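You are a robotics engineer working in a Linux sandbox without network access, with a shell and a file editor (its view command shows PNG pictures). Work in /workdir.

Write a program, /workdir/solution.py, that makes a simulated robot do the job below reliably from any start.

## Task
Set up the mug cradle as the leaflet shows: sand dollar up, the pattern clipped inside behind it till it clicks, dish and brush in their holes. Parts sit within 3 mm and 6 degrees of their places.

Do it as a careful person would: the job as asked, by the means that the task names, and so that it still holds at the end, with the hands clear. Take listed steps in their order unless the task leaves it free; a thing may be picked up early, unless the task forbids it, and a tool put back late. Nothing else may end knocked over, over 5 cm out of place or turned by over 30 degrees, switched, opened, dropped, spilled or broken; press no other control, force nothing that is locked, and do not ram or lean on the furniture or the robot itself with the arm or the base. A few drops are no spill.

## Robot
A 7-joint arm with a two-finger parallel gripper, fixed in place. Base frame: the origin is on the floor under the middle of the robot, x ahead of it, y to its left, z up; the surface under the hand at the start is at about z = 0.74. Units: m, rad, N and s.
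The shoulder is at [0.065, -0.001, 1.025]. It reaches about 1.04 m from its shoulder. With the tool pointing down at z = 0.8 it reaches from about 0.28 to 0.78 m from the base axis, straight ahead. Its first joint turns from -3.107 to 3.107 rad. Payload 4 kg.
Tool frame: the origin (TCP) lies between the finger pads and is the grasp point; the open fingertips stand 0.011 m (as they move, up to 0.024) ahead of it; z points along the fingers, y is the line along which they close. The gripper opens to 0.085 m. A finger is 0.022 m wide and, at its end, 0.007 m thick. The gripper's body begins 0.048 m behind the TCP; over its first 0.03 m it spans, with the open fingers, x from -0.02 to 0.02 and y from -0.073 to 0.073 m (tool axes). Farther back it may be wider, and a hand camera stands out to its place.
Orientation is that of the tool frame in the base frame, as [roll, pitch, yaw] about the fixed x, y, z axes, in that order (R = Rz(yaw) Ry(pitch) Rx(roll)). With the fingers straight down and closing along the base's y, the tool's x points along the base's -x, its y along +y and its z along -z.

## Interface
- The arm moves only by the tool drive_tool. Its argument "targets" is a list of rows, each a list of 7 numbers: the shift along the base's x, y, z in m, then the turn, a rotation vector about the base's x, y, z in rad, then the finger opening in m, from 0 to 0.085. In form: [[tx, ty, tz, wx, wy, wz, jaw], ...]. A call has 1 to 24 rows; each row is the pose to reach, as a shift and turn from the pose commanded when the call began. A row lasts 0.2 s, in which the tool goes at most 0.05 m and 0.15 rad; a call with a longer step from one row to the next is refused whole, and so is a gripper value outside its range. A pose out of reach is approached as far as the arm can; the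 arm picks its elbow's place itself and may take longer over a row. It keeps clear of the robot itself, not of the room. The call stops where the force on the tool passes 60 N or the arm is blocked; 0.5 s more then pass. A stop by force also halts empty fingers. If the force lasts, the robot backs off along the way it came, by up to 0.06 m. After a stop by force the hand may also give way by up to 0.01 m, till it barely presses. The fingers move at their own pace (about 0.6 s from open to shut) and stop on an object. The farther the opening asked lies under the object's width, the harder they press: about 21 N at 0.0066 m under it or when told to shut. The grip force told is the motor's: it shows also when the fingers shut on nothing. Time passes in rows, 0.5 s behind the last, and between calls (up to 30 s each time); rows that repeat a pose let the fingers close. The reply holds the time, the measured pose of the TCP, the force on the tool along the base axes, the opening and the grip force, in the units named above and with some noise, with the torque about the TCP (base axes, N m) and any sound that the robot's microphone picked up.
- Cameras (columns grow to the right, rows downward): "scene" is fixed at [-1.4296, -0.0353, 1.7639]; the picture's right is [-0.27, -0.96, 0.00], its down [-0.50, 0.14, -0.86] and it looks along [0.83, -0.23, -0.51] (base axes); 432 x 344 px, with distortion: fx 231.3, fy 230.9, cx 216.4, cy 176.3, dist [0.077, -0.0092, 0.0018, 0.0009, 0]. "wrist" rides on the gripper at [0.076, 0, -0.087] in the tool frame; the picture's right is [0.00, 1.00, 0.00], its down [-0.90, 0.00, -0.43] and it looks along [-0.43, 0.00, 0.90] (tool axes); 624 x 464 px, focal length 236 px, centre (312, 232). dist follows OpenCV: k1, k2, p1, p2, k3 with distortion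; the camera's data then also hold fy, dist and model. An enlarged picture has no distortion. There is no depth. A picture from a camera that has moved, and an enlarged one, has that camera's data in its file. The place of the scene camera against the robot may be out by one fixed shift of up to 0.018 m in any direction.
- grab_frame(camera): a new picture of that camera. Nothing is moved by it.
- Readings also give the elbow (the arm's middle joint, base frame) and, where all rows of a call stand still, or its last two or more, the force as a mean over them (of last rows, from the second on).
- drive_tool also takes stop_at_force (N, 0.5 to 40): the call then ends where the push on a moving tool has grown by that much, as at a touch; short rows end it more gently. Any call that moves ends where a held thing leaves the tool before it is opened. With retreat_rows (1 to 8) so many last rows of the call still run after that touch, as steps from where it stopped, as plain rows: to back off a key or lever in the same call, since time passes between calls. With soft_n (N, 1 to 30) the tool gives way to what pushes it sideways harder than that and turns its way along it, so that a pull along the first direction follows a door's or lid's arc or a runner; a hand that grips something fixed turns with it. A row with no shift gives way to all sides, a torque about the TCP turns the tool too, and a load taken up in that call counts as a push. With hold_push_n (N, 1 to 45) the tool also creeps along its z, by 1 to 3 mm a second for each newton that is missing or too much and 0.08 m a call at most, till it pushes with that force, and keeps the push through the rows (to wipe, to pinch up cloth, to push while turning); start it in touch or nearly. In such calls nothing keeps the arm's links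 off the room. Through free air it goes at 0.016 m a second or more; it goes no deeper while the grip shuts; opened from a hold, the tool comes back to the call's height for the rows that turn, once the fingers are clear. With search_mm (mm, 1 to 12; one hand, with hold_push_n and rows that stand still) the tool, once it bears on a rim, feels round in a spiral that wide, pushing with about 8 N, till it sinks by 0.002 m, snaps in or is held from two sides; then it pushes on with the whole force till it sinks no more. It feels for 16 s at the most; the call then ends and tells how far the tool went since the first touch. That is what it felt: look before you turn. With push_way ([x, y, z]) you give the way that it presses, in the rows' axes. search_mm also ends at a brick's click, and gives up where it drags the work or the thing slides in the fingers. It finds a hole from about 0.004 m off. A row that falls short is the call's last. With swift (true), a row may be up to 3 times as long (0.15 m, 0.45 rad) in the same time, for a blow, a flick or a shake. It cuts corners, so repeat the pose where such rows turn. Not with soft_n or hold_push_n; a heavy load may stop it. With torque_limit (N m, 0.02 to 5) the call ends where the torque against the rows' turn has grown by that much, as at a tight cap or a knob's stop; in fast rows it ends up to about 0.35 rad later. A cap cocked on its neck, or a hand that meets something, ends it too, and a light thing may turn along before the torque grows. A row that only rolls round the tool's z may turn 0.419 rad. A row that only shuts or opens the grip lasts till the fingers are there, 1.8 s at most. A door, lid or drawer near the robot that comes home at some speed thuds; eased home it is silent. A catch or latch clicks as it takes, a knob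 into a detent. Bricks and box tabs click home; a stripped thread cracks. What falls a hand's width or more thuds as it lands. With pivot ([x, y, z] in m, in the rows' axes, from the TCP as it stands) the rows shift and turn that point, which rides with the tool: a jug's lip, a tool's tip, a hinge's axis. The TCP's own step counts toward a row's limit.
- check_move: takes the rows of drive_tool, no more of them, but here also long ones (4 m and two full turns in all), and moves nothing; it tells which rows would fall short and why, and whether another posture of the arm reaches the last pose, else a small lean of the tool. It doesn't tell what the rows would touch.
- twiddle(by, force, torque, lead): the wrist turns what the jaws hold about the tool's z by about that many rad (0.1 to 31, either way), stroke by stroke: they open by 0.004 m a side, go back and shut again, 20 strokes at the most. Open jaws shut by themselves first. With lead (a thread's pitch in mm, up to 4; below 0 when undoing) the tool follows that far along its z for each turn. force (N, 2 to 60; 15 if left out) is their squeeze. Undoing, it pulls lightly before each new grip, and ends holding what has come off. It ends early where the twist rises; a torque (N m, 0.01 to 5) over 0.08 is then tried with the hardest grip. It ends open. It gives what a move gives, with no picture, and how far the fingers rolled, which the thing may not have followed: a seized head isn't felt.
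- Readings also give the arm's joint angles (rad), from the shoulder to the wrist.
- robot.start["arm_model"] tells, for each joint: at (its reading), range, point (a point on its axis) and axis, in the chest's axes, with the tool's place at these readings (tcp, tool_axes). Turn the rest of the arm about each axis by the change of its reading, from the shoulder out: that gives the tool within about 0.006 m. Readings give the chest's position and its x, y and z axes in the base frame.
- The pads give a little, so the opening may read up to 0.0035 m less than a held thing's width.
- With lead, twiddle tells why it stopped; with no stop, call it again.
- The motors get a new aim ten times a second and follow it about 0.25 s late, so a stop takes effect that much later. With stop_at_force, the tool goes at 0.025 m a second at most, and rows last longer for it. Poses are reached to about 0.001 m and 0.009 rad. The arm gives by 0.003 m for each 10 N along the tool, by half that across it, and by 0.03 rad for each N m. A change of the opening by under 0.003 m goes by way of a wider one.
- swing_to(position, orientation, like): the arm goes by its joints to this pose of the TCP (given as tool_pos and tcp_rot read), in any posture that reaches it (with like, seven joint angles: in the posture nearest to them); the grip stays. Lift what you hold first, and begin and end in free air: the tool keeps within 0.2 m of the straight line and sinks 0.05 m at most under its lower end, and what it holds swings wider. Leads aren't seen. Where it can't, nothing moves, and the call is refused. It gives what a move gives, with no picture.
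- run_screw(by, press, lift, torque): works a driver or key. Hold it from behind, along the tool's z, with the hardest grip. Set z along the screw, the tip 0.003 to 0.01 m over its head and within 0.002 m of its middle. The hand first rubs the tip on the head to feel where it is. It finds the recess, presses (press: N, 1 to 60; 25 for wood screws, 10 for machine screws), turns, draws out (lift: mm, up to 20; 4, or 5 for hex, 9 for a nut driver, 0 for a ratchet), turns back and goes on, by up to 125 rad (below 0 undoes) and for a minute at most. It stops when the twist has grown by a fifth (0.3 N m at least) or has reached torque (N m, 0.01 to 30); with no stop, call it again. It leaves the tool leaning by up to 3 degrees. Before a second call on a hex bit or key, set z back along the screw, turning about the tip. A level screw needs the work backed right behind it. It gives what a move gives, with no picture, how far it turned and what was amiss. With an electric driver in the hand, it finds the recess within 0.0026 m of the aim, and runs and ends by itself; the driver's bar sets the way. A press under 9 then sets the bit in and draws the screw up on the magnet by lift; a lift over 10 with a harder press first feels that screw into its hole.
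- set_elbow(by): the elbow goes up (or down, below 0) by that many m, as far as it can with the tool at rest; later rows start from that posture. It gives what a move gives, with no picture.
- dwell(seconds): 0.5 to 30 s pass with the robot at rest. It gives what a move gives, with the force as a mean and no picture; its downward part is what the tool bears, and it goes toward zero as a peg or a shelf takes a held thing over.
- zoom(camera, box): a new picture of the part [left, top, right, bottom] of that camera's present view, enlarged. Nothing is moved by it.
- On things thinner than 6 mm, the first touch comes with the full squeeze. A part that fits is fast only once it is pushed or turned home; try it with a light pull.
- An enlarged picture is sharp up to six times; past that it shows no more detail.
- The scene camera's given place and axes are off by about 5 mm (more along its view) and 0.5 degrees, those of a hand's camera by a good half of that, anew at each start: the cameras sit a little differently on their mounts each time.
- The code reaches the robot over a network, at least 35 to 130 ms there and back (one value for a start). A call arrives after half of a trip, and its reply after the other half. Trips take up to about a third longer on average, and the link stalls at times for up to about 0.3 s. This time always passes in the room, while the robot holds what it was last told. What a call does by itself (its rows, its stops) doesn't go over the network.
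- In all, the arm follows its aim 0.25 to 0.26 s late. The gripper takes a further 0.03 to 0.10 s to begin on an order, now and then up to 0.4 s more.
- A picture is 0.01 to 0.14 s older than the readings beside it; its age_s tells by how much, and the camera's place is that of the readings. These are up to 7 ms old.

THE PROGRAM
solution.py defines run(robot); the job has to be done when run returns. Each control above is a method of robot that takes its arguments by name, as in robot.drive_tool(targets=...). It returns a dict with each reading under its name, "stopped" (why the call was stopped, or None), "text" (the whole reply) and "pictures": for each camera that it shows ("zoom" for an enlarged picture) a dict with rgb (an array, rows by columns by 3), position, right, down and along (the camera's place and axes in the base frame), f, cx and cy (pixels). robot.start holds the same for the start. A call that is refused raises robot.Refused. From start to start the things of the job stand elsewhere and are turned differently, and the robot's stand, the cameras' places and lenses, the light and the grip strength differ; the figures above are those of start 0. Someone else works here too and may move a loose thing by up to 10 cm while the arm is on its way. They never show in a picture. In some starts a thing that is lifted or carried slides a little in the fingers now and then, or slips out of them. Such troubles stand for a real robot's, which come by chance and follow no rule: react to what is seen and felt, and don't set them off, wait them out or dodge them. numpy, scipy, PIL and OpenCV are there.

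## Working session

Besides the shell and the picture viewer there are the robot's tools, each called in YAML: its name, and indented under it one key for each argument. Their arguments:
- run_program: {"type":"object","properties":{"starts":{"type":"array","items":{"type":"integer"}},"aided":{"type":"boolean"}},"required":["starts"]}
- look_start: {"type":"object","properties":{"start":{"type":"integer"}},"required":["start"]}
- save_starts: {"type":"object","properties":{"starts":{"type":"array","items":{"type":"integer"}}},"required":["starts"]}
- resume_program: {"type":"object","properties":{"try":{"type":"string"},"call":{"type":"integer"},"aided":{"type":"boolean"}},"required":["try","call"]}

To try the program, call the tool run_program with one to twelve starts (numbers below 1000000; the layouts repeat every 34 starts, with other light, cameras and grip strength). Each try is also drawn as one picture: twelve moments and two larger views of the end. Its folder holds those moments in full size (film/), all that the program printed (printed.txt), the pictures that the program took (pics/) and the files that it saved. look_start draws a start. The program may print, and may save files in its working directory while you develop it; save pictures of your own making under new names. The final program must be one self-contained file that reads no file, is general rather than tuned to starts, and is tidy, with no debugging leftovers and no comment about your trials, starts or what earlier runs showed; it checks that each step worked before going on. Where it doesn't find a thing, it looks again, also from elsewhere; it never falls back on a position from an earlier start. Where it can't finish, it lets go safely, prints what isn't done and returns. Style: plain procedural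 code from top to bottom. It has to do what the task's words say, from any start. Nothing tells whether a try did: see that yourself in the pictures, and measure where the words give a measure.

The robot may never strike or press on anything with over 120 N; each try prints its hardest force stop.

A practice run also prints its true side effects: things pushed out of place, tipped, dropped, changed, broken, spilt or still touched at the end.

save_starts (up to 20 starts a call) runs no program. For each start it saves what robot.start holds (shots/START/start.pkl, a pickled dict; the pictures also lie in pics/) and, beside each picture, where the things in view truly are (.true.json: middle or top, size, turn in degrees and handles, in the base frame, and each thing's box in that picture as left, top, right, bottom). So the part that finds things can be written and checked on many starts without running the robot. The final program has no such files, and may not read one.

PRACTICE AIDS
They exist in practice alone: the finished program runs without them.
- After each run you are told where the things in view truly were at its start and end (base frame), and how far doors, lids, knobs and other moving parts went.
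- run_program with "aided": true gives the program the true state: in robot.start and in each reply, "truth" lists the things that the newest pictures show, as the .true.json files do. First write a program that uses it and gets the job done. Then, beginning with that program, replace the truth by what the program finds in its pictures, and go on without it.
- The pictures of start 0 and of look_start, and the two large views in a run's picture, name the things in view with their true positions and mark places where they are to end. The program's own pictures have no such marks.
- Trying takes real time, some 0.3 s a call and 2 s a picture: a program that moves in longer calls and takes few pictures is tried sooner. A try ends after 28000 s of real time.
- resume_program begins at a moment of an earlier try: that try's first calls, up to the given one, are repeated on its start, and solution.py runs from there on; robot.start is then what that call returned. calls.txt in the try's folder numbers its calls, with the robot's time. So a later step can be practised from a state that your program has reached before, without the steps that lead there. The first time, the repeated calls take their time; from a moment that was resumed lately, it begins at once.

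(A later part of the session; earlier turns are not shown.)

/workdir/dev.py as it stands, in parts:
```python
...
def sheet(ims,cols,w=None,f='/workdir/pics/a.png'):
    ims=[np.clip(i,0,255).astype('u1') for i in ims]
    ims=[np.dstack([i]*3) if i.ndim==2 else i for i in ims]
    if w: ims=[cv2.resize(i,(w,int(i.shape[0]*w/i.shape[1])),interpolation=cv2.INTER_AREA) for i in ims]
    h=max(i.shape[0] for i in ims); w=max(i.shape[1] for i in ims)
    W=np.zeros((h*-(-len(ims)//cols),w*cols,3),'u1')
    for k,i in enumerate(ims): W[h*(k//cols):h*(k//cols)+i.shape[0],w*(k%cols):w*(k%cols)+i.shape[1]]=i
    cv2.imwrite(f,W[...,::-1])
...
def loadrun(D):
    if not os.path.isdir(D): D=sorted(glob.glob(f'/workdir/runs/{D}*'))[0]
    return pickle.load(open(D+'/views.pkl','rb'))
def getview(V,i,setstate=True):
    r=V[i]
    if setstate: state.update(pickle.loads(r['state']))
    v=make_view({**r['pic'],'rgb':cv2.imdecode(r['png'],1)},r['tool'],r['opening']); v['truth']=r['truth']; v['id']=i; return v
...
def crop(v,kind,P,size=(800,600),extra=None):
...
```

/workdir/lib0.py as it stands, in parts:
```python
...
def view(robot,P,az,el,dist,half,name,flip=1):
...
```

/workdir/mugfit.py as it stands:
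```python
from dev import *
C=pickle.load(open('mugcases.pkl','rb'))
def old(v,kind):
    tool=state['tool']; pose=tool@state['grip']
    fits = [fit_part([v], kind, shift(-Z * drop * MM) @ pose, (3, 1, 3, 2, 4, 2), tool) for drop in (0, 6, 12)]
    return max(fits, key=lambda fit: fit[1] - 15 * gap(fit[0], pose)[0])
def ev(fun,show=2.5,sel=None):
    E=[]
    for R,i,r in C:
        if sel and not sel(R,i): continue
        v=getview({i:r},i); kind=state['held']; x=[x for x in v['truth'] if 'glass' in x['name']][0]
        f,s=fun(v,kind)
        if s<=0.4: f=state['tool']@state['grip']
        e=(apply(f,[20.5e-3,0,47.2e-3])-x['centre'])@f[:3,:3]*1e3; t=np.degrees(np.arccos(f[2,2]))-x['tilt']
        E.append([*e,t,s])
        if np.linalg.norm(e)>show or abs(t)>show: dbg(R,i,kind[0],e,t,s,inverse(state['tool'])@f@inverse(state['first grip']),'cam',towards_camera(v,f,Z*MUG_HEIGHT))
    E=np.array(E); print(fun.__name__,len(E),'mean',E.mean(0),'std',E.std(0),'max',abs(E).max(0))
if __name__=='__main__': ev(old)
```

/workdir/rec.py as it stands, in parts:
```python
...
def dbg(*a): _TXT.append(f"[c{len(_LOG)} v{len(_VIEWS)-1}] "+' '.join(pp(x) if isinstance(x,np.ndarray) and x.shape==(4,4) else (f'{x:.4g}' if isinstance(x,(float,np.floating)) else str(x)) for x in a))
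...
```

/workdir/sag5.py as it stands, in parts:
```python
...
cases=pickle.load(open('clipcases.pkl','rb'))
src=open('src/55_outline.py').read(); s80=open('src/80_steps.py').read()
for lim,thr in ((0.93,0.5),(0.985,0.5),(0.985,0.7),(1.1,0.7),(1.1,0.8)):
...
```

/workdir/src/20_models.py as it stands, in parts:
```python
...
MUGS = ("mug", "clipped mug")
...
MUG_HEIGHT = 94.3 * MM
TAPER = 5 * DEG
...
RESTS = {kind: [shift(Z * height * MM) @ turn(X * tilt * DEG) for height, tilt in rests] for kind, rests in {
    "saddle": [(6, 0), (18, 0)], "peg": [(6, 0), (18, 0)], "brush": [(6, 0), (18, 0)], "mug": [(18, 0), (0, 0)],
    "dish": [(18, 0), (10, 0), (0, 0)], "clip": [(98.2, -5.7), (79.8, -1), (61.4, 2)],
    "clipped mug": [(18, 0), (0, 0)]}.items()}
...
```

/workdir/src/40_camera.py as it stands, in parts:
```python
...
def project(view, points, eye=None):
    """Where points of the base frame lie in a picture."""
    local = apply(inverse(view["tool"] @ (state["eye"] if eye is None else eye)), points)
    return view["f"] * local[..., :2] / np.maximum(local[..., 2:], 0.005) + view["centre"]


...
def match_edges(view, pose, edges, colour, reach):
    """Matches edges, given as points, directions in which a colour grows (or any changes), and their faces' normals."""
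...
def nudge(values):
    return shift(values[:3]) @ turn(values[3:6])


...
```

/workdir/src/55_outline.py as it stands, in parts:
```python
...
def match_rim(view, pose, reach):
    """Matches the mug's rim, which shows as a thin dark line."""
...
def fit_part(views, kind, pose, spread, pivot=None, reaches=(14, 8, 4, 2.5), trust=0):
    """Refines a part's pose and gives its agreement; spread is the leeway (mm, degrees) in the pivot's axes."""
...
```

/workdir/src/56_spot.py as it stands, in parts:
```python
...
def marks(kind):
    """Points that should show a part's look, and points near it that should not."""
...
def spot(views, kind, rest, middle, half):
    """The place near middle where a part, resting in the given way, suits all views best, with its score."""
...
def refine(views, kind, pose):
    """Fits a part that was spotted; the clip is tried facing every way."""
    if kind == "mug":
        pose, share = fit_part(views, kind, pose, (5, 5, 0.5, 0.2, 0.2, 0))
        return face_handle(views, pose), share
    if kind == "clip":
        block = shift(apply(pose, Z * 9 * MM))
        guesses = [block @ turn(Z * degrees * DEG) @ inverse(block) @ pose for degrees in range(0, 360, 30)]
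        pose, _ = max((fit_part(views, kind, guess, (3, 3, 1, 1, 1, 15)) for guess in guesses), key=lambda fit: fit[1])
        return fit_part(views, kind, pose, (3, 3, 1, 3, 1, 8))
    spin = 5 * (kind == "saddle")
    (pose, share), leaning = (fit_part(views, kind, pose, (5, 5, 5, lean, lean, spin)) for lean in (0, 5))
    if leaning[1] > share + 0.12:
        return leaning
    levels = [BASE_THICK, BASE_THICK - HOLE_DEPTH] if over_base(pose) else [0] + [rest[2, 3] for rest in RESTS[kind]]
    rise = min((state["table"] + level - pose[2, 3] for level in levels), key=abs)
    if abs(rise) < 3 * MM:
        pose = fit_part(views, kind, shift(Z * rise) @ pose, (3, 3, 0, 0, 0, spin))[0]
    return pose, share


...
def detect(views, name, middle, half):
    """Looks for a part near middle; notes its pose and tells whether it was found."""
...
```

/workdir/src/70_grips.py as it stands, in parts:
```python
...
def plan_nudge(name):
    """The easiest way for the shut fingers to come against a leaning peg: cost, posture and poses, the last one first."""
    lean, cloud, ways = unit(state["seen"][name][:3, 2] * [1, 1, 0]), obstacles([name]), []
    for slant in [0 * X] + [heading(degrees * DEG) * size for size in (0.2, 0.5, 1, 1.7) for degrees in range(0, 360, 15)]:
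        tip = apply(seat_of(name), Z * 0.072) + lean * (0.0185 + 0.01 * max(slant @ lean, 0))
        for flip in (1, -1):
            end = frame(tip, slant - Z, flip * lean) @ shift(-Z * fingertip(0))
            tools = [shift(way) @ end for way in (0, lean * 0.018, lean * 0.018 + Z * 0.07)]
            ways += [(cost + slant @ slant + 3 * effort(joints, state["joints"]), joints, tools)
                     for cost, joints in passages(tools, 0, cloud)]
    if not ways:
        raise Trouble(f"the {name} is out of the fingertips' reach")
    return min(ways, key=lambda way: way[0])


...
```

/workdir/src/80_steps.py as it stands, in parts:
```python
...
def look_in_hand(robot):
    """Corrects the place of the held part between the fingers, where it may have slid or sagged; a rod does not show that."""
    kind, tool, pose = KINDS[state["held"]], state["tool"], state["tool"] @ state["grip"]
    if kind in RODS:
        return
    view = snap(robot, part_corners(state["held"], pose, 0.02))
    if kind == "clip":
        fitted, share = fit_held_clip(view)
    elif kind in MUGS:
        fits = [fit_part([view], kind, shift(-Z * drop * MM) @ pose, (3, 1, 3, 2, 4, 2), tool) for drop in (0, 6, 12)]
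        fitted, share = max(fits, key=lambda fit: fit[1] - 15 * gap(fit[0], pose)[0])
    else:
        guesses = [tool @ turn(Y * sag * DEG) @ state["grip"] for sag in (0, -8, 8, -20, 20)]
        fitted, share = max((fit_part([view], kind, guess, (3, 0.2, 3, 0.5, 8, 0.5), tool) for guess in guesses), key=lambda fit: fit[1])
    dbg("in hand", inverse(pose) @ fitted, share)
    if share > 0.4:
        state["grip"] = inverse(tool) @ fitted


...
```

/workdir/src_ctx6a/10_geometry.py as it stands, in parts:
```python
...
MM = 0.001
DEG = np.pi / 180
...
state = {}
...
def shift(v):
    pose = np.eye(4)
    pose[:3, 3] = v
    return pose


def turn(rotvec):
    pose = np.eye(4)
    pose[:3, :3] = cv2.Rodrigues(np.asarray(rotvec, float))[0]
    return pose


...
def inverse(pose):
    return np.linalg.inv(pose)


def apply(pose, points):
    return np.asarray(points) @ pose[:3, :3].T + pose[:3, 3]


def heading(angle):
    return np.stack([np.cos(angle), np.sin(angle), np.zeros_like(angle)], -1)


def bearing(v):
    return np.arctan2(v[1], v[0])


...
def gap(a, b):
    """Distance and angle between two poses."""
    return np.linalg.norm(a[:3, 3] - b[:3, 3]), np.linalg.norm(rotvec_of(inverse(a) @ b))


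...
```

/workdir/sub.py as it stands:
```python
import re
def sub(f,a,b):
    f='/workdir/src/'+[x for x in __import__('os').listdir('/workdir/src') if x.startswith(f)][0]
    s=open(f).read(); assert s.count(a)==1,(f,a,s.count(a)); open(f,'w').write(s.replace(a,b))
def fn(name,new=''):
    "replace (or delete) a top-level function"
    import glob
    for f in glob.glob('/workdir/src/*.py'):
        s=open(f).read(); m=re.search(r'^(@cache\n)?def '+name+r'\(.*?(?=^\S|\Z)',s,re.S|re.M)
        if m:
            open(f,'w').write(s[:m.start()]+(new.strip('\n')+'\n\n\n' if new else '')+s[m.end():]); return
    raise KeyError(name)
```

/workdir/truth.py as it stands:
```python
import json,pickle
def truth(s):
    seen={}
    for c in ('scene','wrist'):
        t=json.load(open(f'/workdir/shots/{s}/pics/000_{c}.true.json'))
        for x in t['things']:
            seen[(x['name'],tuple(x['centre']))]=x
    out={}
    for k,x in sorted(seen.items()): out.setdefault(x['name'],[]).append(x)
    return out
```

```bash
cd /workdir && cat > t.py <<'E'
from mugfit import *
import dev
def match_wall(view, pose, reach):
    camera = (inverse(pose) @ view["tool"] @ state["eye"])[:3, 3]
    heights = np.repeat(np.linspace(32, 88, 20), 2) * MM
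    radii = R0 * MM - (MUG_HEIGHT - np.r_[heights,camera[2]]) * TAPER
    turned = np.arccos(min(radii[-1] / np.linalg.norm(camera[:2]), 1))
    outward = heading(bearing(camera) + np.tile([-turned, turned], 20))
    points = outward * radii[:-1, None] + heights[:, None] * Z
    shown = np.full(40,turned>0.4)
    return match_edges(view, pose, (points[shown], outward[shown], np.cross(outward,Z)[shown]), None, reach)
omp=dev.match_part
def mp(view,kind,pose,reach,floor):
    return omp(view,kind,pose,reach,floor)+([match_wall(view,pose,reach)] if kind in MUGS else [])
def multi(v,kind):
    tool=state['tool']; pose=tool@state['first grip']
    gs=[shift(-Z * drop * MM)@tool@turn(Y*sag*DEG)@state['first grip'] for drop in (0,6) for sag in (0,-4,4,-8,8,-13,13)]
    fits = [fit_part([v], kind, g, SP, tool) for g in gs]
    return max(fits, key=lambda fit: fit[1] - PEN * gap(fit[0], pose)[0])
SP=(3,1,3,2,4,2); PEN=3
ev(multi,3.2)
R0=56; dev.match_part=mp
ev(multi,3.2)
E
time python3 t.py | sed -E 's/  */ /g'
```

```text
 045122 33 m [ 4.21 -6.93 -4.94] -0.122 0.5 [0.7 3. 5.2] [-1.1 6.9 -1.7] cam [0.24 0.5 0.83]
 045122 34 m [ 3.68 -1.24 -6.3 ] 11.5 0.423 [4.8 2.5 8.2] [ 1.7 -5.2 -1.3] cam [0.17 0.67 0.72]
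 045122 35 m [ 5.91 -3.47 -2.25] -4.34 0.469 [-0.7 -0.3 -1.6] [-1.6 12.3 -1.4] cam [0.29 0.4 0.87]
 045122 51 m [ 1.22 2.25 -2.08] 3.15 0.847 [1.7 1.1 1.8] [ 1.5 -5.6 3.8] cam [-0.05 0.99 -0.16]
 045122 78 m [ 0.9 2.77 -3.52] 6.31 0.764 [-1.1 -0.2 0.4] [ 0.9 0. -3.2] cam [-0.05 0.96 -0.27]
 045122 79 m [ 1.32 3.53 -3.25] 6.84 0.792 [-1.1 -0.1 0.2] [ 0.4 0.2 -3.1] cam [-0.05 0.96 -0.27]
 045124 47 m [ 2.7 0.82 -1.71] 1.43 0.985 [0.3 0.7 5.2] [1.5 2.4 0.3] cam [-0.5 -0.1 0.86]
 045126 47 m [-1.03 2.41 2.87] -0.697 0.986 [-1.1 0.7 -4.1] [ 0.7 -3.1 1. ] cam [-0.14 0.99 0.01]
 045126 49 m [-1.1 1.83 2.76] -1.32 0.958 [-1.2 0.7 -4.1] [ 0.8 -3.4 0.6] cam [-0.13 0.99 0.01]
 045129 38 m [-0.44 0.67 -0.75] 4.85 0.824 [ 2.3 -0.3 1.1] [ 0.4 -3.7 -1.6] cam [0.2 0.6 0.78]
 045130 37 m [ 1.45 0.11 -0.69] 4.06 1 [ 2.5 -0.1 4.7] [-0. 0.8 0.1] cam [-0.4 0.38 0.83]
 045130 38 m [ 0.9 -0.02 -0.13] 3.42 1 [2.1 0.2 3.9] [-0.2 1.3 0.3] cam [-0.4 0.37 0.84]
multi 141 mean [ 0.62 0.36 -0.34 0.86 0.93] std [0.92 1.08 1.17 1.6 0.1 ] max [ 5.91 6.93 6.3 11.49 1. ]
 045122 33 m [ 4.21 -6.93 -4.94] -0.122 0.5 [0.7 3. 5.2] [-1.1 6.9 -1.7] cam [0.24 0.5 0.83]
 045122 34 m [ 3.68 -1.24 -6.3 ] 11.5 0.423 [4.8 2.5 8.2] [ 1.7 -5.2 -1.3] cam [0.17 0.67 0.72]
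 045122 35 m [ 5.91 -3.47 -2.25] -4.34 0.469 [-0.7 -0.3 -1.6] [-1.6 12.3 -1.4] cam [0.29 0.4 0.87]
 045122 78 m [ 0.5 2.6 -2.95] 5.66 0.708 [-1.2 -0.1 0.1] [ 1.5 -0.5 -3.4] cam [-0.06 0.96 -0.27]
 045122 79 m [ 0.71 3.25 -4.08] 7.45 0.685 [-0.7 -0. 1.7] [ 1. 1.3 -3.4] cam [-0.06 0.96 -0.28]
 045124 47 m [ 2.7 0.82 -1.71] 1.43 0.985 [0.3 0.7 5.2] [1.5 2.4 0.3] cam [-0.5 -0.1 0.86]
 045129 38 m [-0.44 0.67 -0.75] 4.85 0.824 [ 2.3 -0.3 1.1] [ 0.4 -3.7 -1.6] cam [0.2 0.6 0.78]
 045130 37 m [ 1.45 0.11 -0.69] 4.06 1 [ 2.5 -0.1 4.7] [-0. 0.8 0.1] cam [-0.4 0.38 0.83]
 045130 38 m [ 0.9 -0.02 -0.13] 3.42 1 [2.1 0.2 3.9] [-0.2 1.3 0.3] cam [-0.4 0.37 0.84]
multi 141 mean [ 0.63 0.34 -0.51 1.01 0.92] std [0.86 1.04 0.99 1.45 0.1 ] max [ 5.91 6.93 6.3 11.49 1. ]
real	1m3.481s
user	1m3.440s
sys	0m0.192s
```

```bash
cd /workdir && cat > t2.py <<'E'
exec(open('t.py').read().split("SP=(3")[0])
R0=56; dev.match_part=mp
rng=np.random.default_rng(0); ims=[]
for R,i,r in C:
    if (R,i) not in (('045122',33),('045122',35),('045122',78),('045122',51),('045129',38),('045130',37)): continue
    v=getview({i:r},i); kind=state['held']; x=[x for x in v['truth'] if 'glass' in x['name']][0]; tool=state['tool']; out=[]
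    for k in range(60):
        g=tool@nudge(rng.normal(0,1,6)*np.r_[np.array([2,1,2])*MM,np.array([4,6,4])*DEG])@state['first grip']
        f,s=fit_part([v],kind,g,(3,1,3,3,4,3),tool)
        e=(apply(f,[20.5e-3,0,47.2e-3])-x['centre'])@f[:3,:3]*1e3; t=np.degrees(np.arccos(f[2,2]))-x['tilt']
        out.append((s-0.03*np.linalg.norm(e)-0.02*abs(t),s,e,t,f))
    _,s,e,t,f=max(out,key=lambda o:o[0]); dbg(R,i,s,e,t,inverse(tool)@f@inverse(state['first grip']),'down',-tool[2,:3]); ims.append(crop(v,'mug',f,(520,400)))
sheet(ims,3)
E
time python3 t2.py | sed -E 's/  */ /g'
```

```text
 045122 33 0.899 [-0.21 -0.64 -0.46] 2.19 [ 0.3 -0.4 0.2] [-0.4 1. -8.4] down [0.21 0.48 0.85]
 045122 35 0.809 [-0.22 -1.08 -0.59] 1.45 [ 0.2 -0.3 -0.4] [-0.9 2.6 -7.9] down [0.28 0.48 0.83]
 045122 51 0.836 [0.44 0.6 0.6 ] 0.209 [ 3.3 -1.4 0.4] [ 1.5 -7.8 6.8] down [-0.23 0.36 0.9 ]
 045122 78 0.832 [0.77 1.42 1.08] 0.098 [-0.3 2.3 -3. ] [ 2.7 -4.9 -6.6] down [-0.15 -0.51 0.85]
 045129 38 0.831 [0.32 2.43 0.64] 2.82 [ 1.5 -1.4 -2.8] [ 1. -1.2 -1.7] down [0.21 0.47 0.86]
 045130 37 1 [ 0.52 -0.22 0.13] 1.3 [-0.4 1.1 0. ] [-1.8 3.7 1.8] down [ 0.42 -0.14 0.9 ]
real	0m6.790s
user	0m6.885s
sys	0m0.092s
```

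View /workdir/pics/a.png

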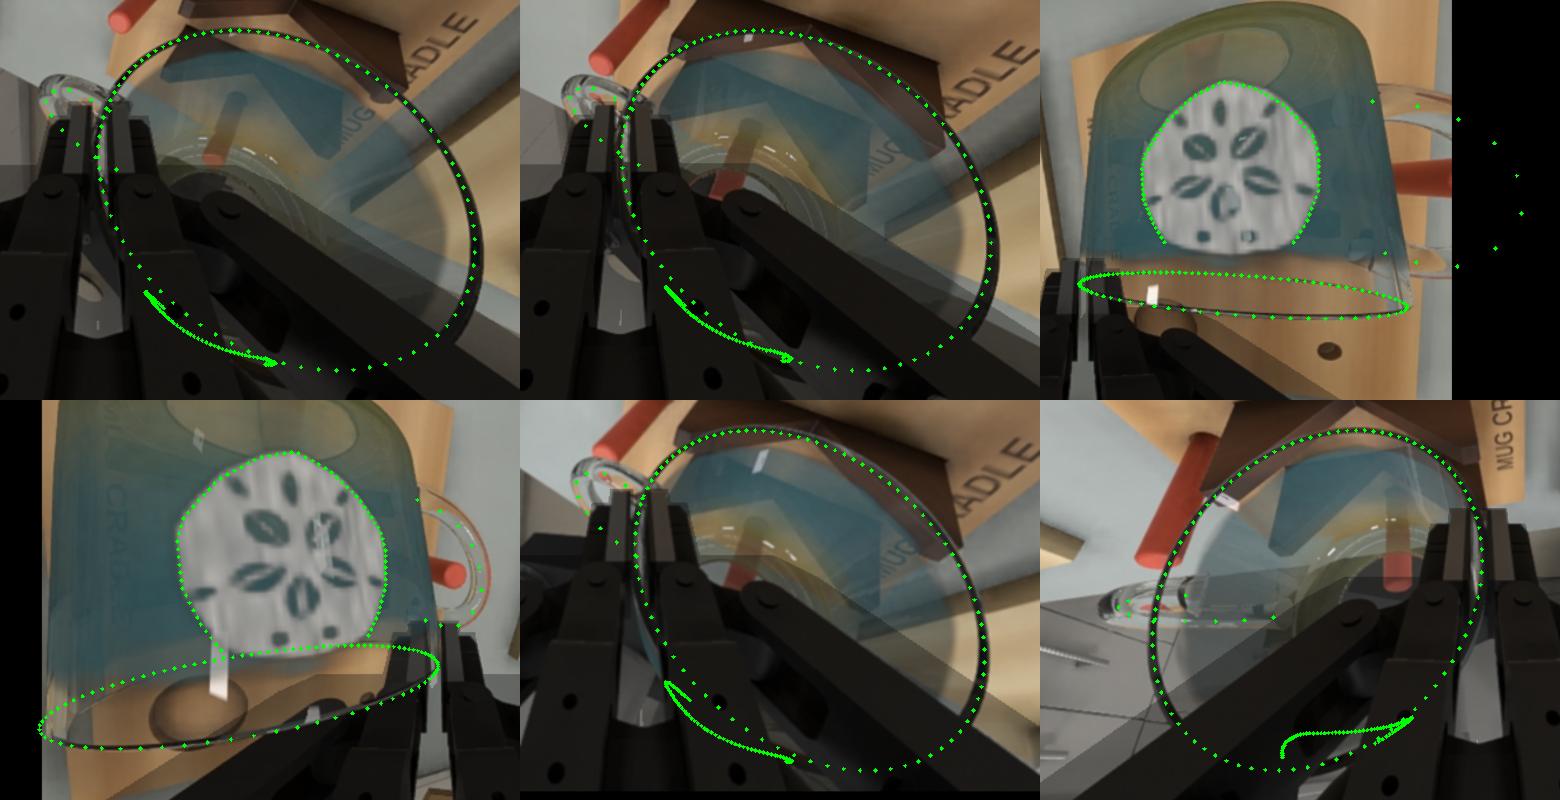

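```bash
cd /workdir && cat > t2.py <<'E'
exec(open('t.py').read().split("SP=(3")[0])
R0=56
def multi2(v,kind):
    tool=state['tool']; pose=tool@state['grip']
    way=np.sign(np.cross(apply(state['grip'],Z*0.04),-tool[2,:3]))
    gs=[shift(-Z*drop*MM)@tool@turn(way*np.array(sag)*DEG)@state['grip'] for drop in (0,7) for sag in ((0,0,0),(0,6,0),(0,0,5),(0,6,5),(3,2,2))]
    fits = [fit_part([v], kind, g, SP, tool) for g in gs]
    return max(fits, key=lambda fit: fit[1] - PEN * gap(fit[0], pose)[0])
prev={}
def seq(v,kind):
    key=state['first grip'].tobytes()
    state['grip']=prev.get(key,state['first grip'])
    f,s=multi2(v,kind)
    if s>0.4: prev[key]=inverse(state['tool'])@f
    return f,s
src=open('src/55_outline.py').read(); import re
rim=re.search(r'def match_rim.*?(?=\n\n\n)',src,re.S)[0]
SP=(2,1,2,2,4,3); PEN=5
for wall,lim in ((0,'> 0.3'),(0,'> -0.5'),(1,'> -0.5')):
    dev.match_part=mp if wall else omp
    exec(rim.replace('> 0.3',lim),dev.__dict__); prev.clear(); print(wall,lim)
    ev(seq,3.2)
E
time python3 t2.py | sed -E 's/  */ /g'
```

```text
0 > 0.3
 045122 78 m [ 0.22 2.25 -1.71] 3.86 0.861 [-0.8 0.7 -0.6] [ 2.3 -1.7 -4.6] cam [-0.06 0.97 -0.25]
 045124 47 m [ 3.28 1.65 -2.13] 1.44 0.985 [2.7 0.6 7.6] [ 3.4 2.2 -2.4] cam [-0.49 -0.07 0.87]
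 045124 48 m [ 2. 1.79 -1.76] 0.277 1 [2.5 1.4 7.1] [ 3.7 3.1 -2.4] cam [-0.49 -0.09 0.87]
seq 141 mean [ 0.43 0.21 -0.18 0.68 0.94] std [0.77 1.16 0.78 0.94 0.07] max [3.28 2.63 2.53 3.86 1. ]
0 > -0.5
 045122 49 m [ 3.96 2.84 -3.35] 3.37 0.513 [0.9 3.7 4.9] [-0.5 -3.5 -1.1] cam [ 0. 0.98 -0.18]
 045122 50 m [ 1.3 2.5 -5.05] 5.79 0.458 [1.1 3. 4.3] [ 2.4 -2.9 1.3] cam [-0.05 0.98 -0.19]
 045122 51 m [ 0.17 1.83 -5.27] 6.75 0.481 [1.7 1.9 3.8] [ 3.8 -2.6 2.7] cam [-0.07 0.98 -0.19]
 045124 47 m [ 3.28 1.65 -2.13] 1.44 0.985 [2.7 0.6 7.6] [ 3.4 2.2 -2.4] cam [-0.49 -0.07 0.87]
 045124 48 m [ 2. 1.79 -1.76] 0.277 1 [2.5 1.4 7.1] [ 3.7 3.1 -2.4] cam [-0.49 -0.09 0.87]
 045126 47 m [-1.49 2.31 1.98] -0.402 0.864 [-0.7 1.8 -2.4] [ 1.6 -1.9 -0.3] cam [-0.15 0.99 0. ]
seq 141 mean [ 0.52 0.14 -0.29 0.77 0.9 ] std [0.73 1.11 0.92 1.01 0.13] max [3.96 2.84 5.27 6.75 1. ]
1 > -0.5
 045124 47 m [ 3.28 1.65 -2.13] 1.44 0.985 [2.7 0.6 7.6] [ 3.4 2.2 -2.4] cam [-0.49 -0.07 0.87]
 045124 48 m [ 2. 1.79 -1.76] 0.277 1 [2.5 1.4 7.1] [ 3.7 3.1 -2.4] cam [-0.49 -0.09 0.87]
seq 141 mean [ 0.5 0.12 -0.21 0.64 0.91] std [0.63 1.05 0.6 0.73 0.1 ] max [3.28 2.38 2.13 3.15 1. ]
real	1m10.976s
user	1m10.843s
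sys	0m0.250s
```

```bash
cd /workdir && cat > e.py <<'E'
from sub import *
sub('80','''        fits = [fit_part([view], kind, shift(-Z * drop * MM) @ pose, (3, 1, 3, 2, 4, 2), tool) for drop in (0, 6, 12)]
        fitted, share = max(fits, key=lambda fit: fit[1] - 15 * gap(fit[0], pose)[0])
''','''        by_weight = np.sign(np.cross(tool[2, :3], apply(state["grip"], Z * 0.04))) * DEG
        guesses = [shift(-Z * drop * MM) @ tool @ turn(by_weight * sag) @ state["grip"]
                   for drop in (0, 7) for sag in ((0, 0, 0), (0, 6, 0), (0, 0, 5), (0, 6, 5), (3, 2, 2))]
        fits = [fit_part([view], kind, guess, (2, 1, 2, 2, 4, 3), tool) for guess in guesses]
        fitted, share = max(fits, key=lambda fit: fit[1] - 5 * gap(fit[0], pose)[0])
''')
E
python3 e.py; cat > t.py <<'E'
from dev import *
V=loadrun('045_start122')
for ids in ((83,84,85),):
    vs=[getview(V,i) for i in ids]; P=state['seen']['clip']; dbg(P)
    middle=apply(P,marks('clip')[0].mean(0))
    sc,pose=spot(vs,'clip',RESTS['clip'][1],middle,0.05); dbg(sc,pose)
    block = shift(apply(pose, Z * 9 * MM))
    for d in (-60,-45,-30):
        g=block @ turn(Z * d * DEG) @ inverse(block) @ pose
        f,s=fit_part(vs,'clip',g,(3,3,1,1,1,15)); dbg(g,f,s)
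        for k in range(3): f,s=fit_part(vs,'clip',f,(3,3,1,3,1,8)); dbg('       ',f,s)
    print([v['f'] for v in vs],[0.3*MM*v['f']/gap(v['tool']@state['eye'],P)[0] for v in vs])
E
python3 t.py | sed -E 's/  */ /g'
```

```text
 [713. 281.4 838.1] [ -5.8 0.4 -44.7]
 0.72 [713.9 281.5 819.8] [-1. 0. 0.]
 [713.8 281.6 819.8] [ -1. 0. -60.] [711.4 280.6 820.8] [ 0.6 2.2 -55.5] 0.401
 [711.2 280.1 821.4] [ -0.2 1.8 -51.9] 0.425
 [711.3 279.7 820.9] [ -3.8 0.2 -45.6] 0.738
 [711.3 279.7 820.8] [ -4. 0.2 -45.5] 0.791
 [713.8 281.6 819.8] [ -1. 0. -45.] [711.2 280. 821.2] [ -0.7 1.3 -46.4] 0.474
 [711.3 279.7 820.8] [ -4. 0.2 -45.6] 0.79
 [711.3 279.7 820.8] [ -4. 0.2 -45.6] 0.791
 [711.3 279.7 820.8] [ -4. 0.2 -45.6] 0.791
 [713.9 281.6 819.8] [ -1. 0. -30.] [712.1 280. 820.5] [ 0.6 0.4 -34.9] 0.36
 [711.8 280. 820.7] [ 0.2 0.6 -37.2] 0.378
 [711.6 279.9 820.9] [ -1. 0.7 -40.3] 0.449
 [711.3 279.7 820.8] [ -4. 0.2 -45.5] 0.79
[694.0, 908.2, 787.1] [np.float64(0.7488349257742333), np.float64(1.181526039556292), np.float64(0.8493182973502822)]
```

```bash
cd /workdir && cat > e.py <<'E'
from sub import *
sub('56','''for degrees in range(0, 360, 30)]
        pose, _ = max((fit_part(views, kind, guess, (3, 3, 1, 1, 1, 15)) for guess in guesses), key=lambda fit: fit[1])
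        return fit_part(views, kind, pose, (3, 3, 1, 3, 1, 8))
''','''for degrees in range(0, 360, 15)]
        pose, _ = max((fit_part(views, kind, guess, (3, 3, 1, 2, 1, 10)) for guess in guesses), key=lambda fit: fit[1])
        return fit_part(views, kind, pose, (3, 3, 1, 3, 1, 8), reaches=(14, 14, 8, 8, 4, 2.5))
''')
E
python3 e.py; cat > t.py <<'E'
from dev import *
for R in sorted(glob.glob('runs/045*')):
    V=loadrun(R)
    ids=[i for i,v in enumerate(V) if 'study' in v['who']]
    for k in range(0,len(ids),3):
        vs=[getview(V,i) for i in ids[k:k+3]]
        P=state['seen'].get('clip')
        if P is None or np.linalg.norm(project(vs[1],P[:3,3])-[312,232])>150 or ids[k]>100: continue
        t=time.time(); detect(vs,'clip',apply(P,marks('clip')[0].mean(0)),0.05)
        x=[x for x in vs[1]['truth'] if 'clip' in x['name']][0]; print('      ',R[-3:],x['centre'],x['yaw'],x['tilt'],round(time.time()-t,1))
E
python3 t.py | sed -E 's/  */ /g' | paste - -
```

```text
 detect clip [571.5 281.3 837.7] [ -6.3 -0. -44.8] 0.856	 120 [0.573, 0.283, 0.816] -45.0 6 4.8
 detect clip [700.5 260.5 837.8] [ -6.3 0.3 -47.5] 0.822	 121 [0.702, 0.262, 0.816] -47.0 6 4.9
 detect clip [712.8 281.5 838.2] [ -6.3 0.1 -45. ] 0.865	 122 [0.714, 0.283, 0.816] -45.0 6 5.0
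 detect clip [711.3 279.7 820.8] [ -4. 0.2 -45.6] 0.79	 122 [0.713, 0.282, 0.798] -46.0 4 5.1
 detect clip [711.3 279.8 820.3] [ -4.1 0.2 -45.8] 0.774	 122 [0.713, 0.282, 0.798] -46.0 4 5.4
 detect clip [711.5 279.9 820.4] [ -4.1 0.2 -46. ] 0.693	 122 [0.713, 0.282, 0.798] -46.0 4 5.3
 detect clip [767.2 251.2 837.6] [ -6.4 -0. -50.9] 0.882	 123 [0.769, 0.252, 0.816] -51.0 6 4.8
 detect clip [647.8 283.9 838.4] [ -6.3 -0.2 -48.1] 0.862	 124 [0.649, 0.285, 0.816] -48.0 6 4.8
 detect clip [701.6 213. 837.6] [ -6.4 0. -44.8] 0.849	 125 [0.703, 0.214, 0.816] -45.0 6 4.4
 detect clip [746.5 229.7 837.1] [ -6.3 0.3 -51. ] 0.849	 126 [0.748, 0.231, 0.816] -51.0 6 4.5
 detect clip [780.7 201.4 837.7] [ -6.2 0.2 -46.7] 0.736	 127 [0.782, 0.203, 0.816] -47.0 6 4.3
 detect clip [652.3 284.6 838.1] [ -6.4 -0.3 -53. ] 0.842	 128 [0.654, 0.286, 0.816] -53.0 6 4.2
 detect clip [725.6 210.7 837.7] [ -6.2 -0.2 -49.6] 0.812	 129 [0.727, 0.212, 0.816] -50.0 6 4.2
 detect clip [752.5 191.3 837.3] [ -6.4 0.3 -43.1] 0.866	 130 [0.753, 0.193, 0.816] -43.0 6 4.4
 detect clip [640.7 206.1 837.5] [ -6.4 0.1 -50.9] 0.868	 131 [0.642, 0.207, 0.816] -51.0 6 4.2
```

```bash
cd /workdir && sed -i 's/(98.2, -5.7)/(97.9, -6.3)/' src/20_models.py && ./build.sh
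```

```text
(no output)
```

run_program:
  starts: [122,113,45,79,54,88,61,95,62,42,60,47]
  aided: true

```text
start 122: the program ran to its end; ended at 1466 s after 768 calls; force stops 0; side effects: none; picture: runs/046_start122/film.png
truly, at the start (base frame, m): cradle base middle [0.419, 0.465, 0.75], turned 44.0 degrees; notched saddle middle [0.101, 0.767, 0.779], turned -55.0 degrees; red peg middle [0.129, 0.622, 0.787], turned -55.0 degrees; notched saddle middle [0.135, 0.718, 0.779], turned -55.0 degrees; red peg middle [0.227, 0.691, 0.787], turned -55.0 degrees; frosted glass mug middle [0.56, 0.304, 0.805], turned -25.0 degrees; paint dish middle [0.522, 0.197, 0.77], turned -45.0 degrees; chubby blue brush middle [0.589, 0.136, 0.821], turned -45.0 degrees; pattern clip middle [0.714, 0.283, 0.816], turned -45.0 degrees; mug board middle [0.585, 0.26, 0.789], turned -45.0 degrees
truly, at the end (base frame, m): cradle base middle [0.419, 0.465, 0.75], turned 44.0 degrees; notched saddle middle [0.428, 0.457, 0.784], turned -136.0 degrees; red peg middle [0.353, 0.508, 0.791], turned -68.0 degrees; notched saddle middle [0.39, 0.42, 0.783], turned -136.0 degrees; red peg middle [0.361, 0.393, 0.791], turned -111.0 degrees; frosted glass mug middle [0.396, 0.454, 0.838], turned -46.0 degrees; paint dish middle [0.522, 0.197, 0.77], turned -45.0 degrees; chubby blue brush middle [0.589, 0.136, 0.821], turned -45.0 degrees; pattern clip middle [0.714, 0.283, 0.816], turned -45.0 degrees; mug board middle [0.585, 0.26, 0.789], turned -45.0 degrees; leaflet middle [0.605, 0.711, 0.873], turned -48.0 degrees
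truly, parts that move: curing oven door turns from 0 (shut) to 88 (open) degrees: -0 at the start, -0 to -0 on the way, -0 at the end
Trouble: the handle peg is not where it was.
Trouble: the rear saddle is not where it was.
Trouble: the arm met something on its way.
Trouble: the rear saddle is not where it was.
Trouble: the rear saddle is not where it was.
Trouble: the front saddle is nowhere in sight.
Trouble: the front saddle is not where it was.
Trouble: the front saddle is not where it was.
Trouble: the front saddle is not where it was.
Trouble: the front saddle is not where it was.
Trouble: the front saddle is not where it was.
Trouble: the front saddle is not where it was.
Trouble: the front saddle is not where it was.
Trouble: the front saddle is not where it was.
Not done: front saddle, mug, clip, dish, brush.

start 113: the program ran to its end; ended at 512 s after 276 calls; force stops 0; side effects: none; picture: runs/046_start113/film.png
truly, at the start (base frame, m): cradle base middle [0.252, 0.431, 0.75], turned 70.0 degrees; notched saddle middle [-0.026, 0.714, 0.779], turned -36.0 degrees; notched saddle middle [0.022, 0.679, 0.779], turned -36.0 degrees; red peg middle [0.118, 0.684, 0.787], turned -36.0 degrees; frosted glass mug middle [0.465, 0.278, 0.805], turned -26.0 degrees; paint dish middle [0.425, 0.171, 0.77], turned -46.0 degrees; chubby blue brush middle [0.491, 0.109, 0.821], turned -46.0 degrees; pattern clip middle [0.619, 0.254, 0.816], turned -46.0 degrees; mug board middle [0.49, 0.233, 0.789], turned -46.0 degrees; leaflet middle [0.487, 0.632, 0.873], turned -43.0 degrees
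truly, at the end (base frame, m): cradle base middle [0.252, 0.431, 0.75], turned 70.0 degrees; notched saddle middle [0.264, 0.426, 0.783], turned -110.0 degrees; red peg middle [0.173, 0.441, 0.791], turned -27.0 degrees; notched saddle middle [0.246, 0.378, 0.783], turned -111.0 degrees; red peg middle [0.232, 0.341, 0.791], turned -86.0 degrees; frosted glass mug middle [0.232, 0.4, 0.837], turned -21.0 degrees; paint dish middle [0.329, 0.495, 0.762], turned -92.0 degrees; chubby blue brush middle [0.231, 0.543, 0.825], turned 63.0 degrees; pattern clip middle [0.258, 0.411, 0.889], turned -21.0 degrees; mug board middle [0.49, 0.233, 0.789], turned -46.0 degrees
The cradle is set up.

start 45: the program ran to its end; ended at 551 s after 306 calls; force stops 0; side effects: none; picture: runs/046_start45/film.png
truly, at the start (base frame, m): cradle base middle [0.252, 0.431, 0.75], turned 70.0 degrees; notched saddle middle [-0.026, 0.714, 0.779], turned -36.0 degrees; red peg middle [0.048, 0.586, 0.787], turned -36.0 degrees; notched saddle middle [0.022, 0.679, 0.779], turned -36.0 degrees; red peg middle [0.118, 0.684, 0.787], turned -36.0 degrees; frosted glass mug middle [0.465, 0.278, 0.805], turned -26.0 degrees; paint dish middle [0.425, 0.171, 0.77], turned -46.0 degrees; chubby blue brush middle [0.491, 0.109, 0.821], turned -46.0 degrees; pattern clip middle [0.619, 0.254, 0.816], turned -46.0 degrees; mug board middle [0.49, 0.233, 0.789], turned -46.0 degrees; leaflet middle [0.487, 0.632, 0.873], turned -43.0 degrees
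truly, at the end (base frame, m): cradle base middle [0.252, 0.431, 0.75], turned 70.0 degrees; notched saddle middle [0.264, 0.426, 0.783], turned -110.0 degrees; red peg middle [0.173, 0.441, 0.791], turned -27.0 degrees; notched saddle middle [0.246, 0.378, 0.783], turned -110.0 degrees; red peg middle [0.231, 0.341, 0.791], turned -86.0 degrees; frosted glass mug middle [0.233, 0.401, 0.837], turned -20.0 degrees; paint dish middle [0.331, 0.496, 0.762], turned -76.0 degrees; chubby blue brush middle [0.23, 0.543, 0.825], turned 63.0 degrees; pattern clip middle [0.258, 0.411, 0.889], turned -20.0 degrees; mug board middle [0.49, 0.233, 0.789], turned -46.0 degrees
Trouble: the dish is not where it was.
The cradle is set up.

start 79: the program ran to its end; ended at 547 s after 293 calls; force stops 0; side effects: none; picture: runs/046_start79/film.png
truly, at the start (base frame, m): cradle base middle [0.252, 0.431, 0.75], turned 70.0 degrees; notched saddle middle [-0.026, 0.714, 0.779], turned -36.0 degrees; red peg middle [0.048, 0.586, 0.787], turned -36.0 degrees; notched saddle middle [0.022, 0.679, 0.779], turned -36.0 degrees; red peg middle [0.118, 0.684, 0.787], turned -36.0 degrees; frosted glass mug middle [0.465, 0.278, 0.805], turned -26.0 degrees; paint dish middle [0.425, 0.171, 0.77], turned -46.0 degrees; chubby blue brush middle [0.491, 0.109, 0.821], turned -46.0 degrees; pattern clip middle [0.619, 0.254, 0.816], turned -46.0 degrees; mug board middle [0.49, 0.233, 0.789], turned -46.0 degrees
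truly, at the end (base frame, m): cradle base middle [0.252, 0.431, 0.75], turned 70.0 degrees; notched saddle middle [0.264, 0.426, 0.783], turned -110.0 degrees; red peg middle [0.174, 0.441, 0.791], turned -27.0 degrees; notched saddle middle [0.246, 0.378, 0.783], turned -111.0 degrees; red peg middle [0.231, 0.341, 0.791], turned -79.0 degrees; frosted glass mug middle [0.232, 0.399, 0.837], turned -21.0 degrees; paint dish middle [0.33, 0.495, 0.762], turned -90.0 degrees; chubby blue brush middle [0.231, 0.543, 0.825], turned 2.0 degrees; pattern clip middle [0.258, 0.409, 0.889], turned -21.0 degrees; mug board middle [0.489, 0.232, 0.789], turned -46.0 degrees
truly, parts that move: brown carton back bottom flap turns from 90 (shut) to 0 (open) degrees: 0 at the start, 0 to 0 on the way, 0 at the end
The cradle is set up.

start 54: the program ran to its end; ended at 604 s after 326 calls; force stops 0; side effects: none; picture: runs/046_start54/film.png
truly, at the start (base frame, m): cradle base middle [0.419, 0.465, 0.75], turned 44.0 degrees; notched saddle middle [0.101, 0.767, 0.779], turned -55.0 degrees; red peg middle [0.129, 0.622, 0.787], turned -55.0 degrees; notched saddle middle [0.135, 0.718, 0.779], turned -55.0 degrees; frosted glass mug middle [0.56, 0.304, 0.805], turned -25.0 degrees; paint dish middle [0.522, 0.197, 0.77], turned -45.0 degrees; chubby blue brush middle [0.589, 0.136, 0.821], turned -45.0 degrees; pattern clip middle [0.714, 0.283, 0.816], turned -45.0 degrees; cradle parts board middle [0.141, 0.71, 0.749], turned -55.0 degrees
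truly, at the end (base frame, m): cradle base middle [0.419, 0.465, 0.75], turned 44.0 degrees; notched saddle middle [0.428, 0.456, 0.784], turned -136.0 degrees; red peg middle [0.361, 0.393, 0.791], turned -95.0 degrees; notched saddle middle [0.39, 0.42, 0.783], turned -136.0 degrees; red peg middle [0.354, 0.509, 0.791], turned -102.0 degrees; frosted glass mug middle [0.388, 0.445, 0.837], turned -46.0 degrees; paint dish middle [0.518, 0.489, 0.762], turned -82.0 degrees; chubby blue brush middle [0.449, 0.575, 0.825], turned -125.0 degrees; pattern clip middle [0.415, 0.444, 0.889], turned -46.0 degrees; mug board middle [0.585, 0.26, 0.789], turned -45.0 degrees
Trouble: the dish is not where it was.
Trouble: the brush slipped out of the fingers.
The cradle is set up.

start 88: the program ran to its end; ended at 473 s after 244 calls; force stops 0; side effects: none; picture: runs/046_start88/film.png
truly, at the start (base frame, m): cradle base middle [0.419, 0.465, 0.75], turned 44.0 degrees; notched saddle middle [0.101, 0.767, 0.779], turned -55.0 degrees; red peg middle [0.129, 0.622, 0.787], turned -55.0 degrees; notched saddle middle [0.135, 0.718, 0.779], turned -55.0 degrees; red peg middle [0.227, 0.691, 0.787], turned -55.0 degrees; frosted glass mug middle [0.56, 0.304, 0.805], turned -25.0 degrees; paint dish middle [0.522, 0.197, 0.77], turned -45.0 degrees; chubby blue brush middle [0.589, 0.136, 0.821], turned -45.0 degrees; pattern clip middle [0.714, 0.283, 0.816], turned -45.0 degrees; mug board middle [0.585, 0.26, 0.789], turned -45.0 degrees
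truly, at the end (base frame, m): cradle base middle [0.419, 0.464, 0.75], turned 44.0 degrees; notched saddle middle [0.427, 0.456, 0.783], turned -136.0 degrees; red peg middle [0.353, 0.508, 0.791], turned -71.0 degrees; notched saddle middle [0.39, 0.42, 0.783], turned -136.0 degrees; red peg middle [0.361, 0.392, 0.791], turned -112.0 degrees; frosted glass mug middle [0.386, 0.445, 0.837], turned -46.0 degrees; paint dish middle [0.517, 0.489, 0.762], turned -101.0 degrees; chubby blue brush middle [0.449, 0.575, 0.825], turned -22.0 degrees; pattern clip middle [0.414, 0.444, 0.889], turned -46.0 degrees; mug board middle [0.585, 0.26, 0.789], turned -45.0 degrees
The cradle is set up.

start 61: the program ran to its end; ended at 506 s after 278 calls; force stops 0; side effects: none; picture: runs/046_start61/film.png
truly, at the start (base frame, m): cradle base middle [0.414, 0.417, 0.75], turned 55.0 degrees; notched saddle middle [0.121, 0.682, 0.779], turned -62.0 degrees; red peg middle [0.132, 0.535, 0.787], turned -62.0 degrees; notched saddle middle [0.15, 0.629, 0.779], turned -62.0 degrees; red peg middle [0.238, 0.591, 0.787], turned -62.0 degrees; frosted glass mug middle [0.575, 0.246, 0.805], turned -30.0 degrees; paint dish middle [0.528, 0.142, 0.77], turned -50.0 degrees; chubby blue brush middle [0.59, 0.077, 0.821], turned -50.0 degrees; pattern clip middle [0.727, 0.212, 0.816], turned -50.0 degrees; mug board middle [0.597, 0.2, 0.789], turned -50.0 degrees
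truly, at the end (base frame, m): cradle base middle [0.414, 0.417, 0.75], turned 55.0 degrees; notched saddle middle [0.424, 0.41, 0.783], turned -125.0 degrees; red peg middle [0.371, 0.336, 0.791], turned -69.0 degrees; notched saddle middle [0.394, 0.368, 0.783], turned -125.0 degrees; red peg middle [0.341, 0.448, 0.791], turned -87.0 degrees; frosted glass mug middle [0.387, 0.393, 0.837], turned -36.0 degrees; paint dish middle [0.506, 0.46, 0.762], turned -96.0 degrees; chubby blue brush middle [0.422, 0.531, 0.825], turned 44.0 degrees; pattern clip middle [0.414, 0.396, 0.889], turned -36.0 degrees; mug board middle [0.596, 0.2, 0.789], turned -50.0 degrees
The cradle is set up.

start 95: the program ran to its end; ended at 473 s after 260 calls; force stops 0; side effects: none; picture: runs/046_start95/film.png
truly, at the start (base frame, m): cradle base middle [0.414, 0.417, 0.75], turned 55.0 degrees; notched saddle middle [0.121, 0.682, 0.779], turned -62.0 degrees; red peg middle [0.132, 0.535, 0.787], turned -62.0 degrees; notched saddle middle [0.15, 0.629, 0.779], turned -62.0 degrees; red peg middle [0.238, 0.591, 0.787], turned -62.0 degrees; frosted glass mug middle [0.575, 0.246, 0.805], turned -30.0 degrees; paint dish middle [0.528, 0.142, 0.77], turned -50.0 degrees; chubby blue brush middle [0.59, 0.077, 0.821], turned -50.0 degrees; pattern clip middle [0.727, 0.212, 0.816], turned -50.0 degrees
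truly, at the end (base frame, m): cradle base middle [0.414, 0.417, 0.75], turned 55.0 degrees; notched saddle middle [0.424, 0.41, 0.783], turned -125.0 degrees; red peg middle [0.371, 0.336, 0.791], turned -67.0 degrees; notched saddle middle [0.394, 0.368, 0.783], turned -125.0 degrees; red peg middle [0.341, 0.448, 0.791], turned -87.0 degrees; frosted glass mug middle [0.387, 0.392, 0.837], turned -35.0 degrees; paint dish middle [0.506, 0.46, 0.762], turned -95.0 degrees; chubby blue brush middle [0.422, 0.531, 0.825], turned 44.0 degrees; pattern clip middle [0.414, 0.396, 0.889], turned -35.0 degrees; mug board middle [0.597, 0.2, 0.789], turned -50.0 degrees
The cradle is set up.

start 62: the program ran to its end; ended at 529 s after 291 calls; force stops 0; side effects: none; picture: runs/046_start62/film.png
truly, at the start (base frame, m): cradle base middle [0.447, 0.361, 0.75], turned 48.0 degrees; notched saddle middle [0.111, 0.66, 0.779], turned -36.0 degrees; red peg middle [0.186, 0.533, 0.787], turned -36.0 degrees; notched saddle middle [0.16, 0.625, 0.779], turned -36.0 degrees; red peg middle [0.256, 0.63, 0.787], turned -36.0 degrees; frosted glass mug middle [0.624, 0.233, 0.805], turned -137.0 degrees; paint dish middle [0.564, 0.099, 0.77], turned -43.0 degrees; chubby blue brush middle [0.634, 0.042, 0.821], turned -43.0 degrees; pattern clip middle [0.753, 0.193, 0.816], turned -43.0 degrees
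truly, at the end (base frame, m): cradle base middle [0.447, 0.361, 0.75], turned 48.0 degrees; notched saddle middle [0.455, 0.353, 0.783], turned -132.0 degrees; red peg middle [0.395, 0.284, 0.791], turned -68.0 degrees; notched saddle middle [0.421, 0.314, 0.783], turned -132.0 degrees; red peg middle [0.377, 0.399, 0.791], turned -100.0 degrees; frosted glass mug middle [0.416, 0.34, 0.837], turned -42.0 degrees; paint dish middle [0.543, 0.393, 0.762], turned -86.0 degrees; chubby blue brush middle [0.467, 0.473, 0.825], turned 33.0 degrees; pattern clip middle [0.444, 0.34, 0.889], turned -42.0 degrees; mug board middle [0.625, 0.165, 0.789], turned -43.0 degrees
The cradle is set up.

start 42: the program ran to its end; ended at 524 s after 282 calls; force stops 0; side effects: none; picture: runs/046_start42/film.png
truly, at the start (base frame, m): cradle base middle [0.411, 0.453, 0.75], turned 132.0 degrees; notched saddle middle [0.113, 0.733, 0.779], turned -51.0 degrees; red peg middle [0.151, 0.59, 0.787], turned -51.0 degrees; notched saddle middle [0.151, 0.686, 0.779], turned -51.0 degrees; red peg middle [0.244, 0.666, 0.787], turned -51.0 degrees; frosted glass mug middle [0.6, 0.293, 0.805], turned -22.0 degrees; paint dish middle [0.567, 0.183, 0.77], turned -42.0 degrees; chubby blue brush middle [0.637, 0.126, 0.821], turned -42.0 degrees; pattern clip middle [0.755, 0.279, 0.816], turned -42.0 degrees; cradle parts board middle [0.157, 0.679, 0.749], turned -51.0 degrees
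truly, at the end (base frame, m): cradle base middle [0.411, 0.453, 0.75], turned 132.0 degrees; notched saddle middle [0.42, 0.461, 0.783], turned 132.0 degrees; red peg middle [0.365, 0.388, 0.791], turned -59.0 degrees; notched saddle middle [0.455, 0.423, 0.783], turned 132.0 degrees; red peg middle [0.481, 0.393, 0.791], turned -100.0 degrees; frosted glass mug middle [0.43, 0.42, 0.837], turned 42.0 degrees; chubby blue brush middle [0.301, 0.486, 0.825], turned 50.0 degrees; pattern clip middle [0.431, 0.448, 0.889], turned 42.0 degrees; mug board middle [0.627, 0.25, 0.789], turned -42.0 degrees
The cradle is set up.

start 60: the program ran to its end; ended at 528 s after 272 calls; force stops 0; side effects: none; picture: runs/046_start60/film.png
truly, at the start (base frame, m): cradle base middle [0.281, 0.471, 0.75], turned 127.0 degrees; notched saddle middle [0.023, 0.751, 0.779], turned -42.0 degrees; notched saddle middle [0.068, 0.71, 0.779], turned -42.0 degrees; red peg middle [0.164, 0.705, 0.787], turned -42.0 degrees; frosted glass mug middle [0.504, 0.329, 0.805], turned -33.0 degrees; paint dish middle [0.451, 0.228, 0.77], turned -53.0 degrees; chubby blue brush middle [0.509, 0.159, 0.821], turned -53.0 degrees; pattern clip middle [0.654, 0.286, 0.816], turned -53.0 degrees; mug board middle [0.523, 0.282, 0.789], turned -53.0 degrees
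truly, at the end (base frame, m): cradle base middle [0.282, 0.471, 0.75], turned 127.0 degrees; notched saddle middle [0.291, 0.478, 0.783], turned 127.0 degrees; red peg middle [0.231, 0.411, 0.791], turned -55.0 degrees; notched saddle middle [0.323, 0.437, 0.783], turned 127.0 degrees; red peg middle [0.346, 0.405, 0.791], turned -55.0 degrees; frosted glass mug middle [0.297, 0.437, 0.837], turned 37.0 degrees; chubby blue brush middle [0.174, 0.512, 0.825], turned 54.0 degrees; pattern clip middle [0.302, 0.464, 0.889], turned 37.0 degrees; mug board middle [0.523, 0.282, 0.789], turned -53.0 degrees
The cradle is set up.

start 47: the program ran to its end; ended at 503 s after 261 calls; force stops 0; side effects: none; picture: runs/046_start47/film.png
truly, at the start (base frame, m): cradle base middle [0.26, 0.391, 0.75], turned 132.0 degrees; notched saddle middle [0.03, 0.711, 0.779], turned -49.0 degrees; red peg middle [0.073, 0.57, 0.787], turned -49.0 degrees; notched saddle middle [0.07, 0.666, 0.779], turned -49.0 degrees; red peg middle [0.164, 0.648, 0.787], turned -49.0 degrees; frosted glass mug middle [0.503, 0.253, 0.805], turned -23.0 degrees; paint dish middle [0.469, 0.144, 0.77], turned -43.0 degrees; chubby blue brush middle [0.539, 0.086, 0.821], turned -43.0 degrees; pattern clip middle [0.658, 0.238, 0.816], turned -43.0 degrees; cradle parts board middle [0.076, 0.658, 0.749], turned -49.0 degrees; leaflet middle [0.515, 0.633, 0.873], turned -41.0 degrees
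truly, at the end (base frame, m): cradle base middle [0.26, 0.391, 0.75], turned 132.0 degrees; notched saddle middle [0.303, 0.361, 0.783], turned 132.0 degrees; red peg middle [0.214, 0.326, 0.791], turned -97.0 degrees; notched saddle middle [0.269, 0.399, 0.783], turned -48.0 degrees; red peg middle [0.33, 0.331, 0.791], turned -98.0 degrees; frosted glass mug middle [0.277, 0.36, 0.837], turned 42.0 degrees; chubby blue brush middle [0.15, 0.424, 0.825], turned 76.0 degrees; pattern clip middle [0.279, 0.388, 0.889], turned 42.0 degrees; mug board middle [0.53, 0.21, 0.789], turned -43.0 degrees
The cradle is set up.
```

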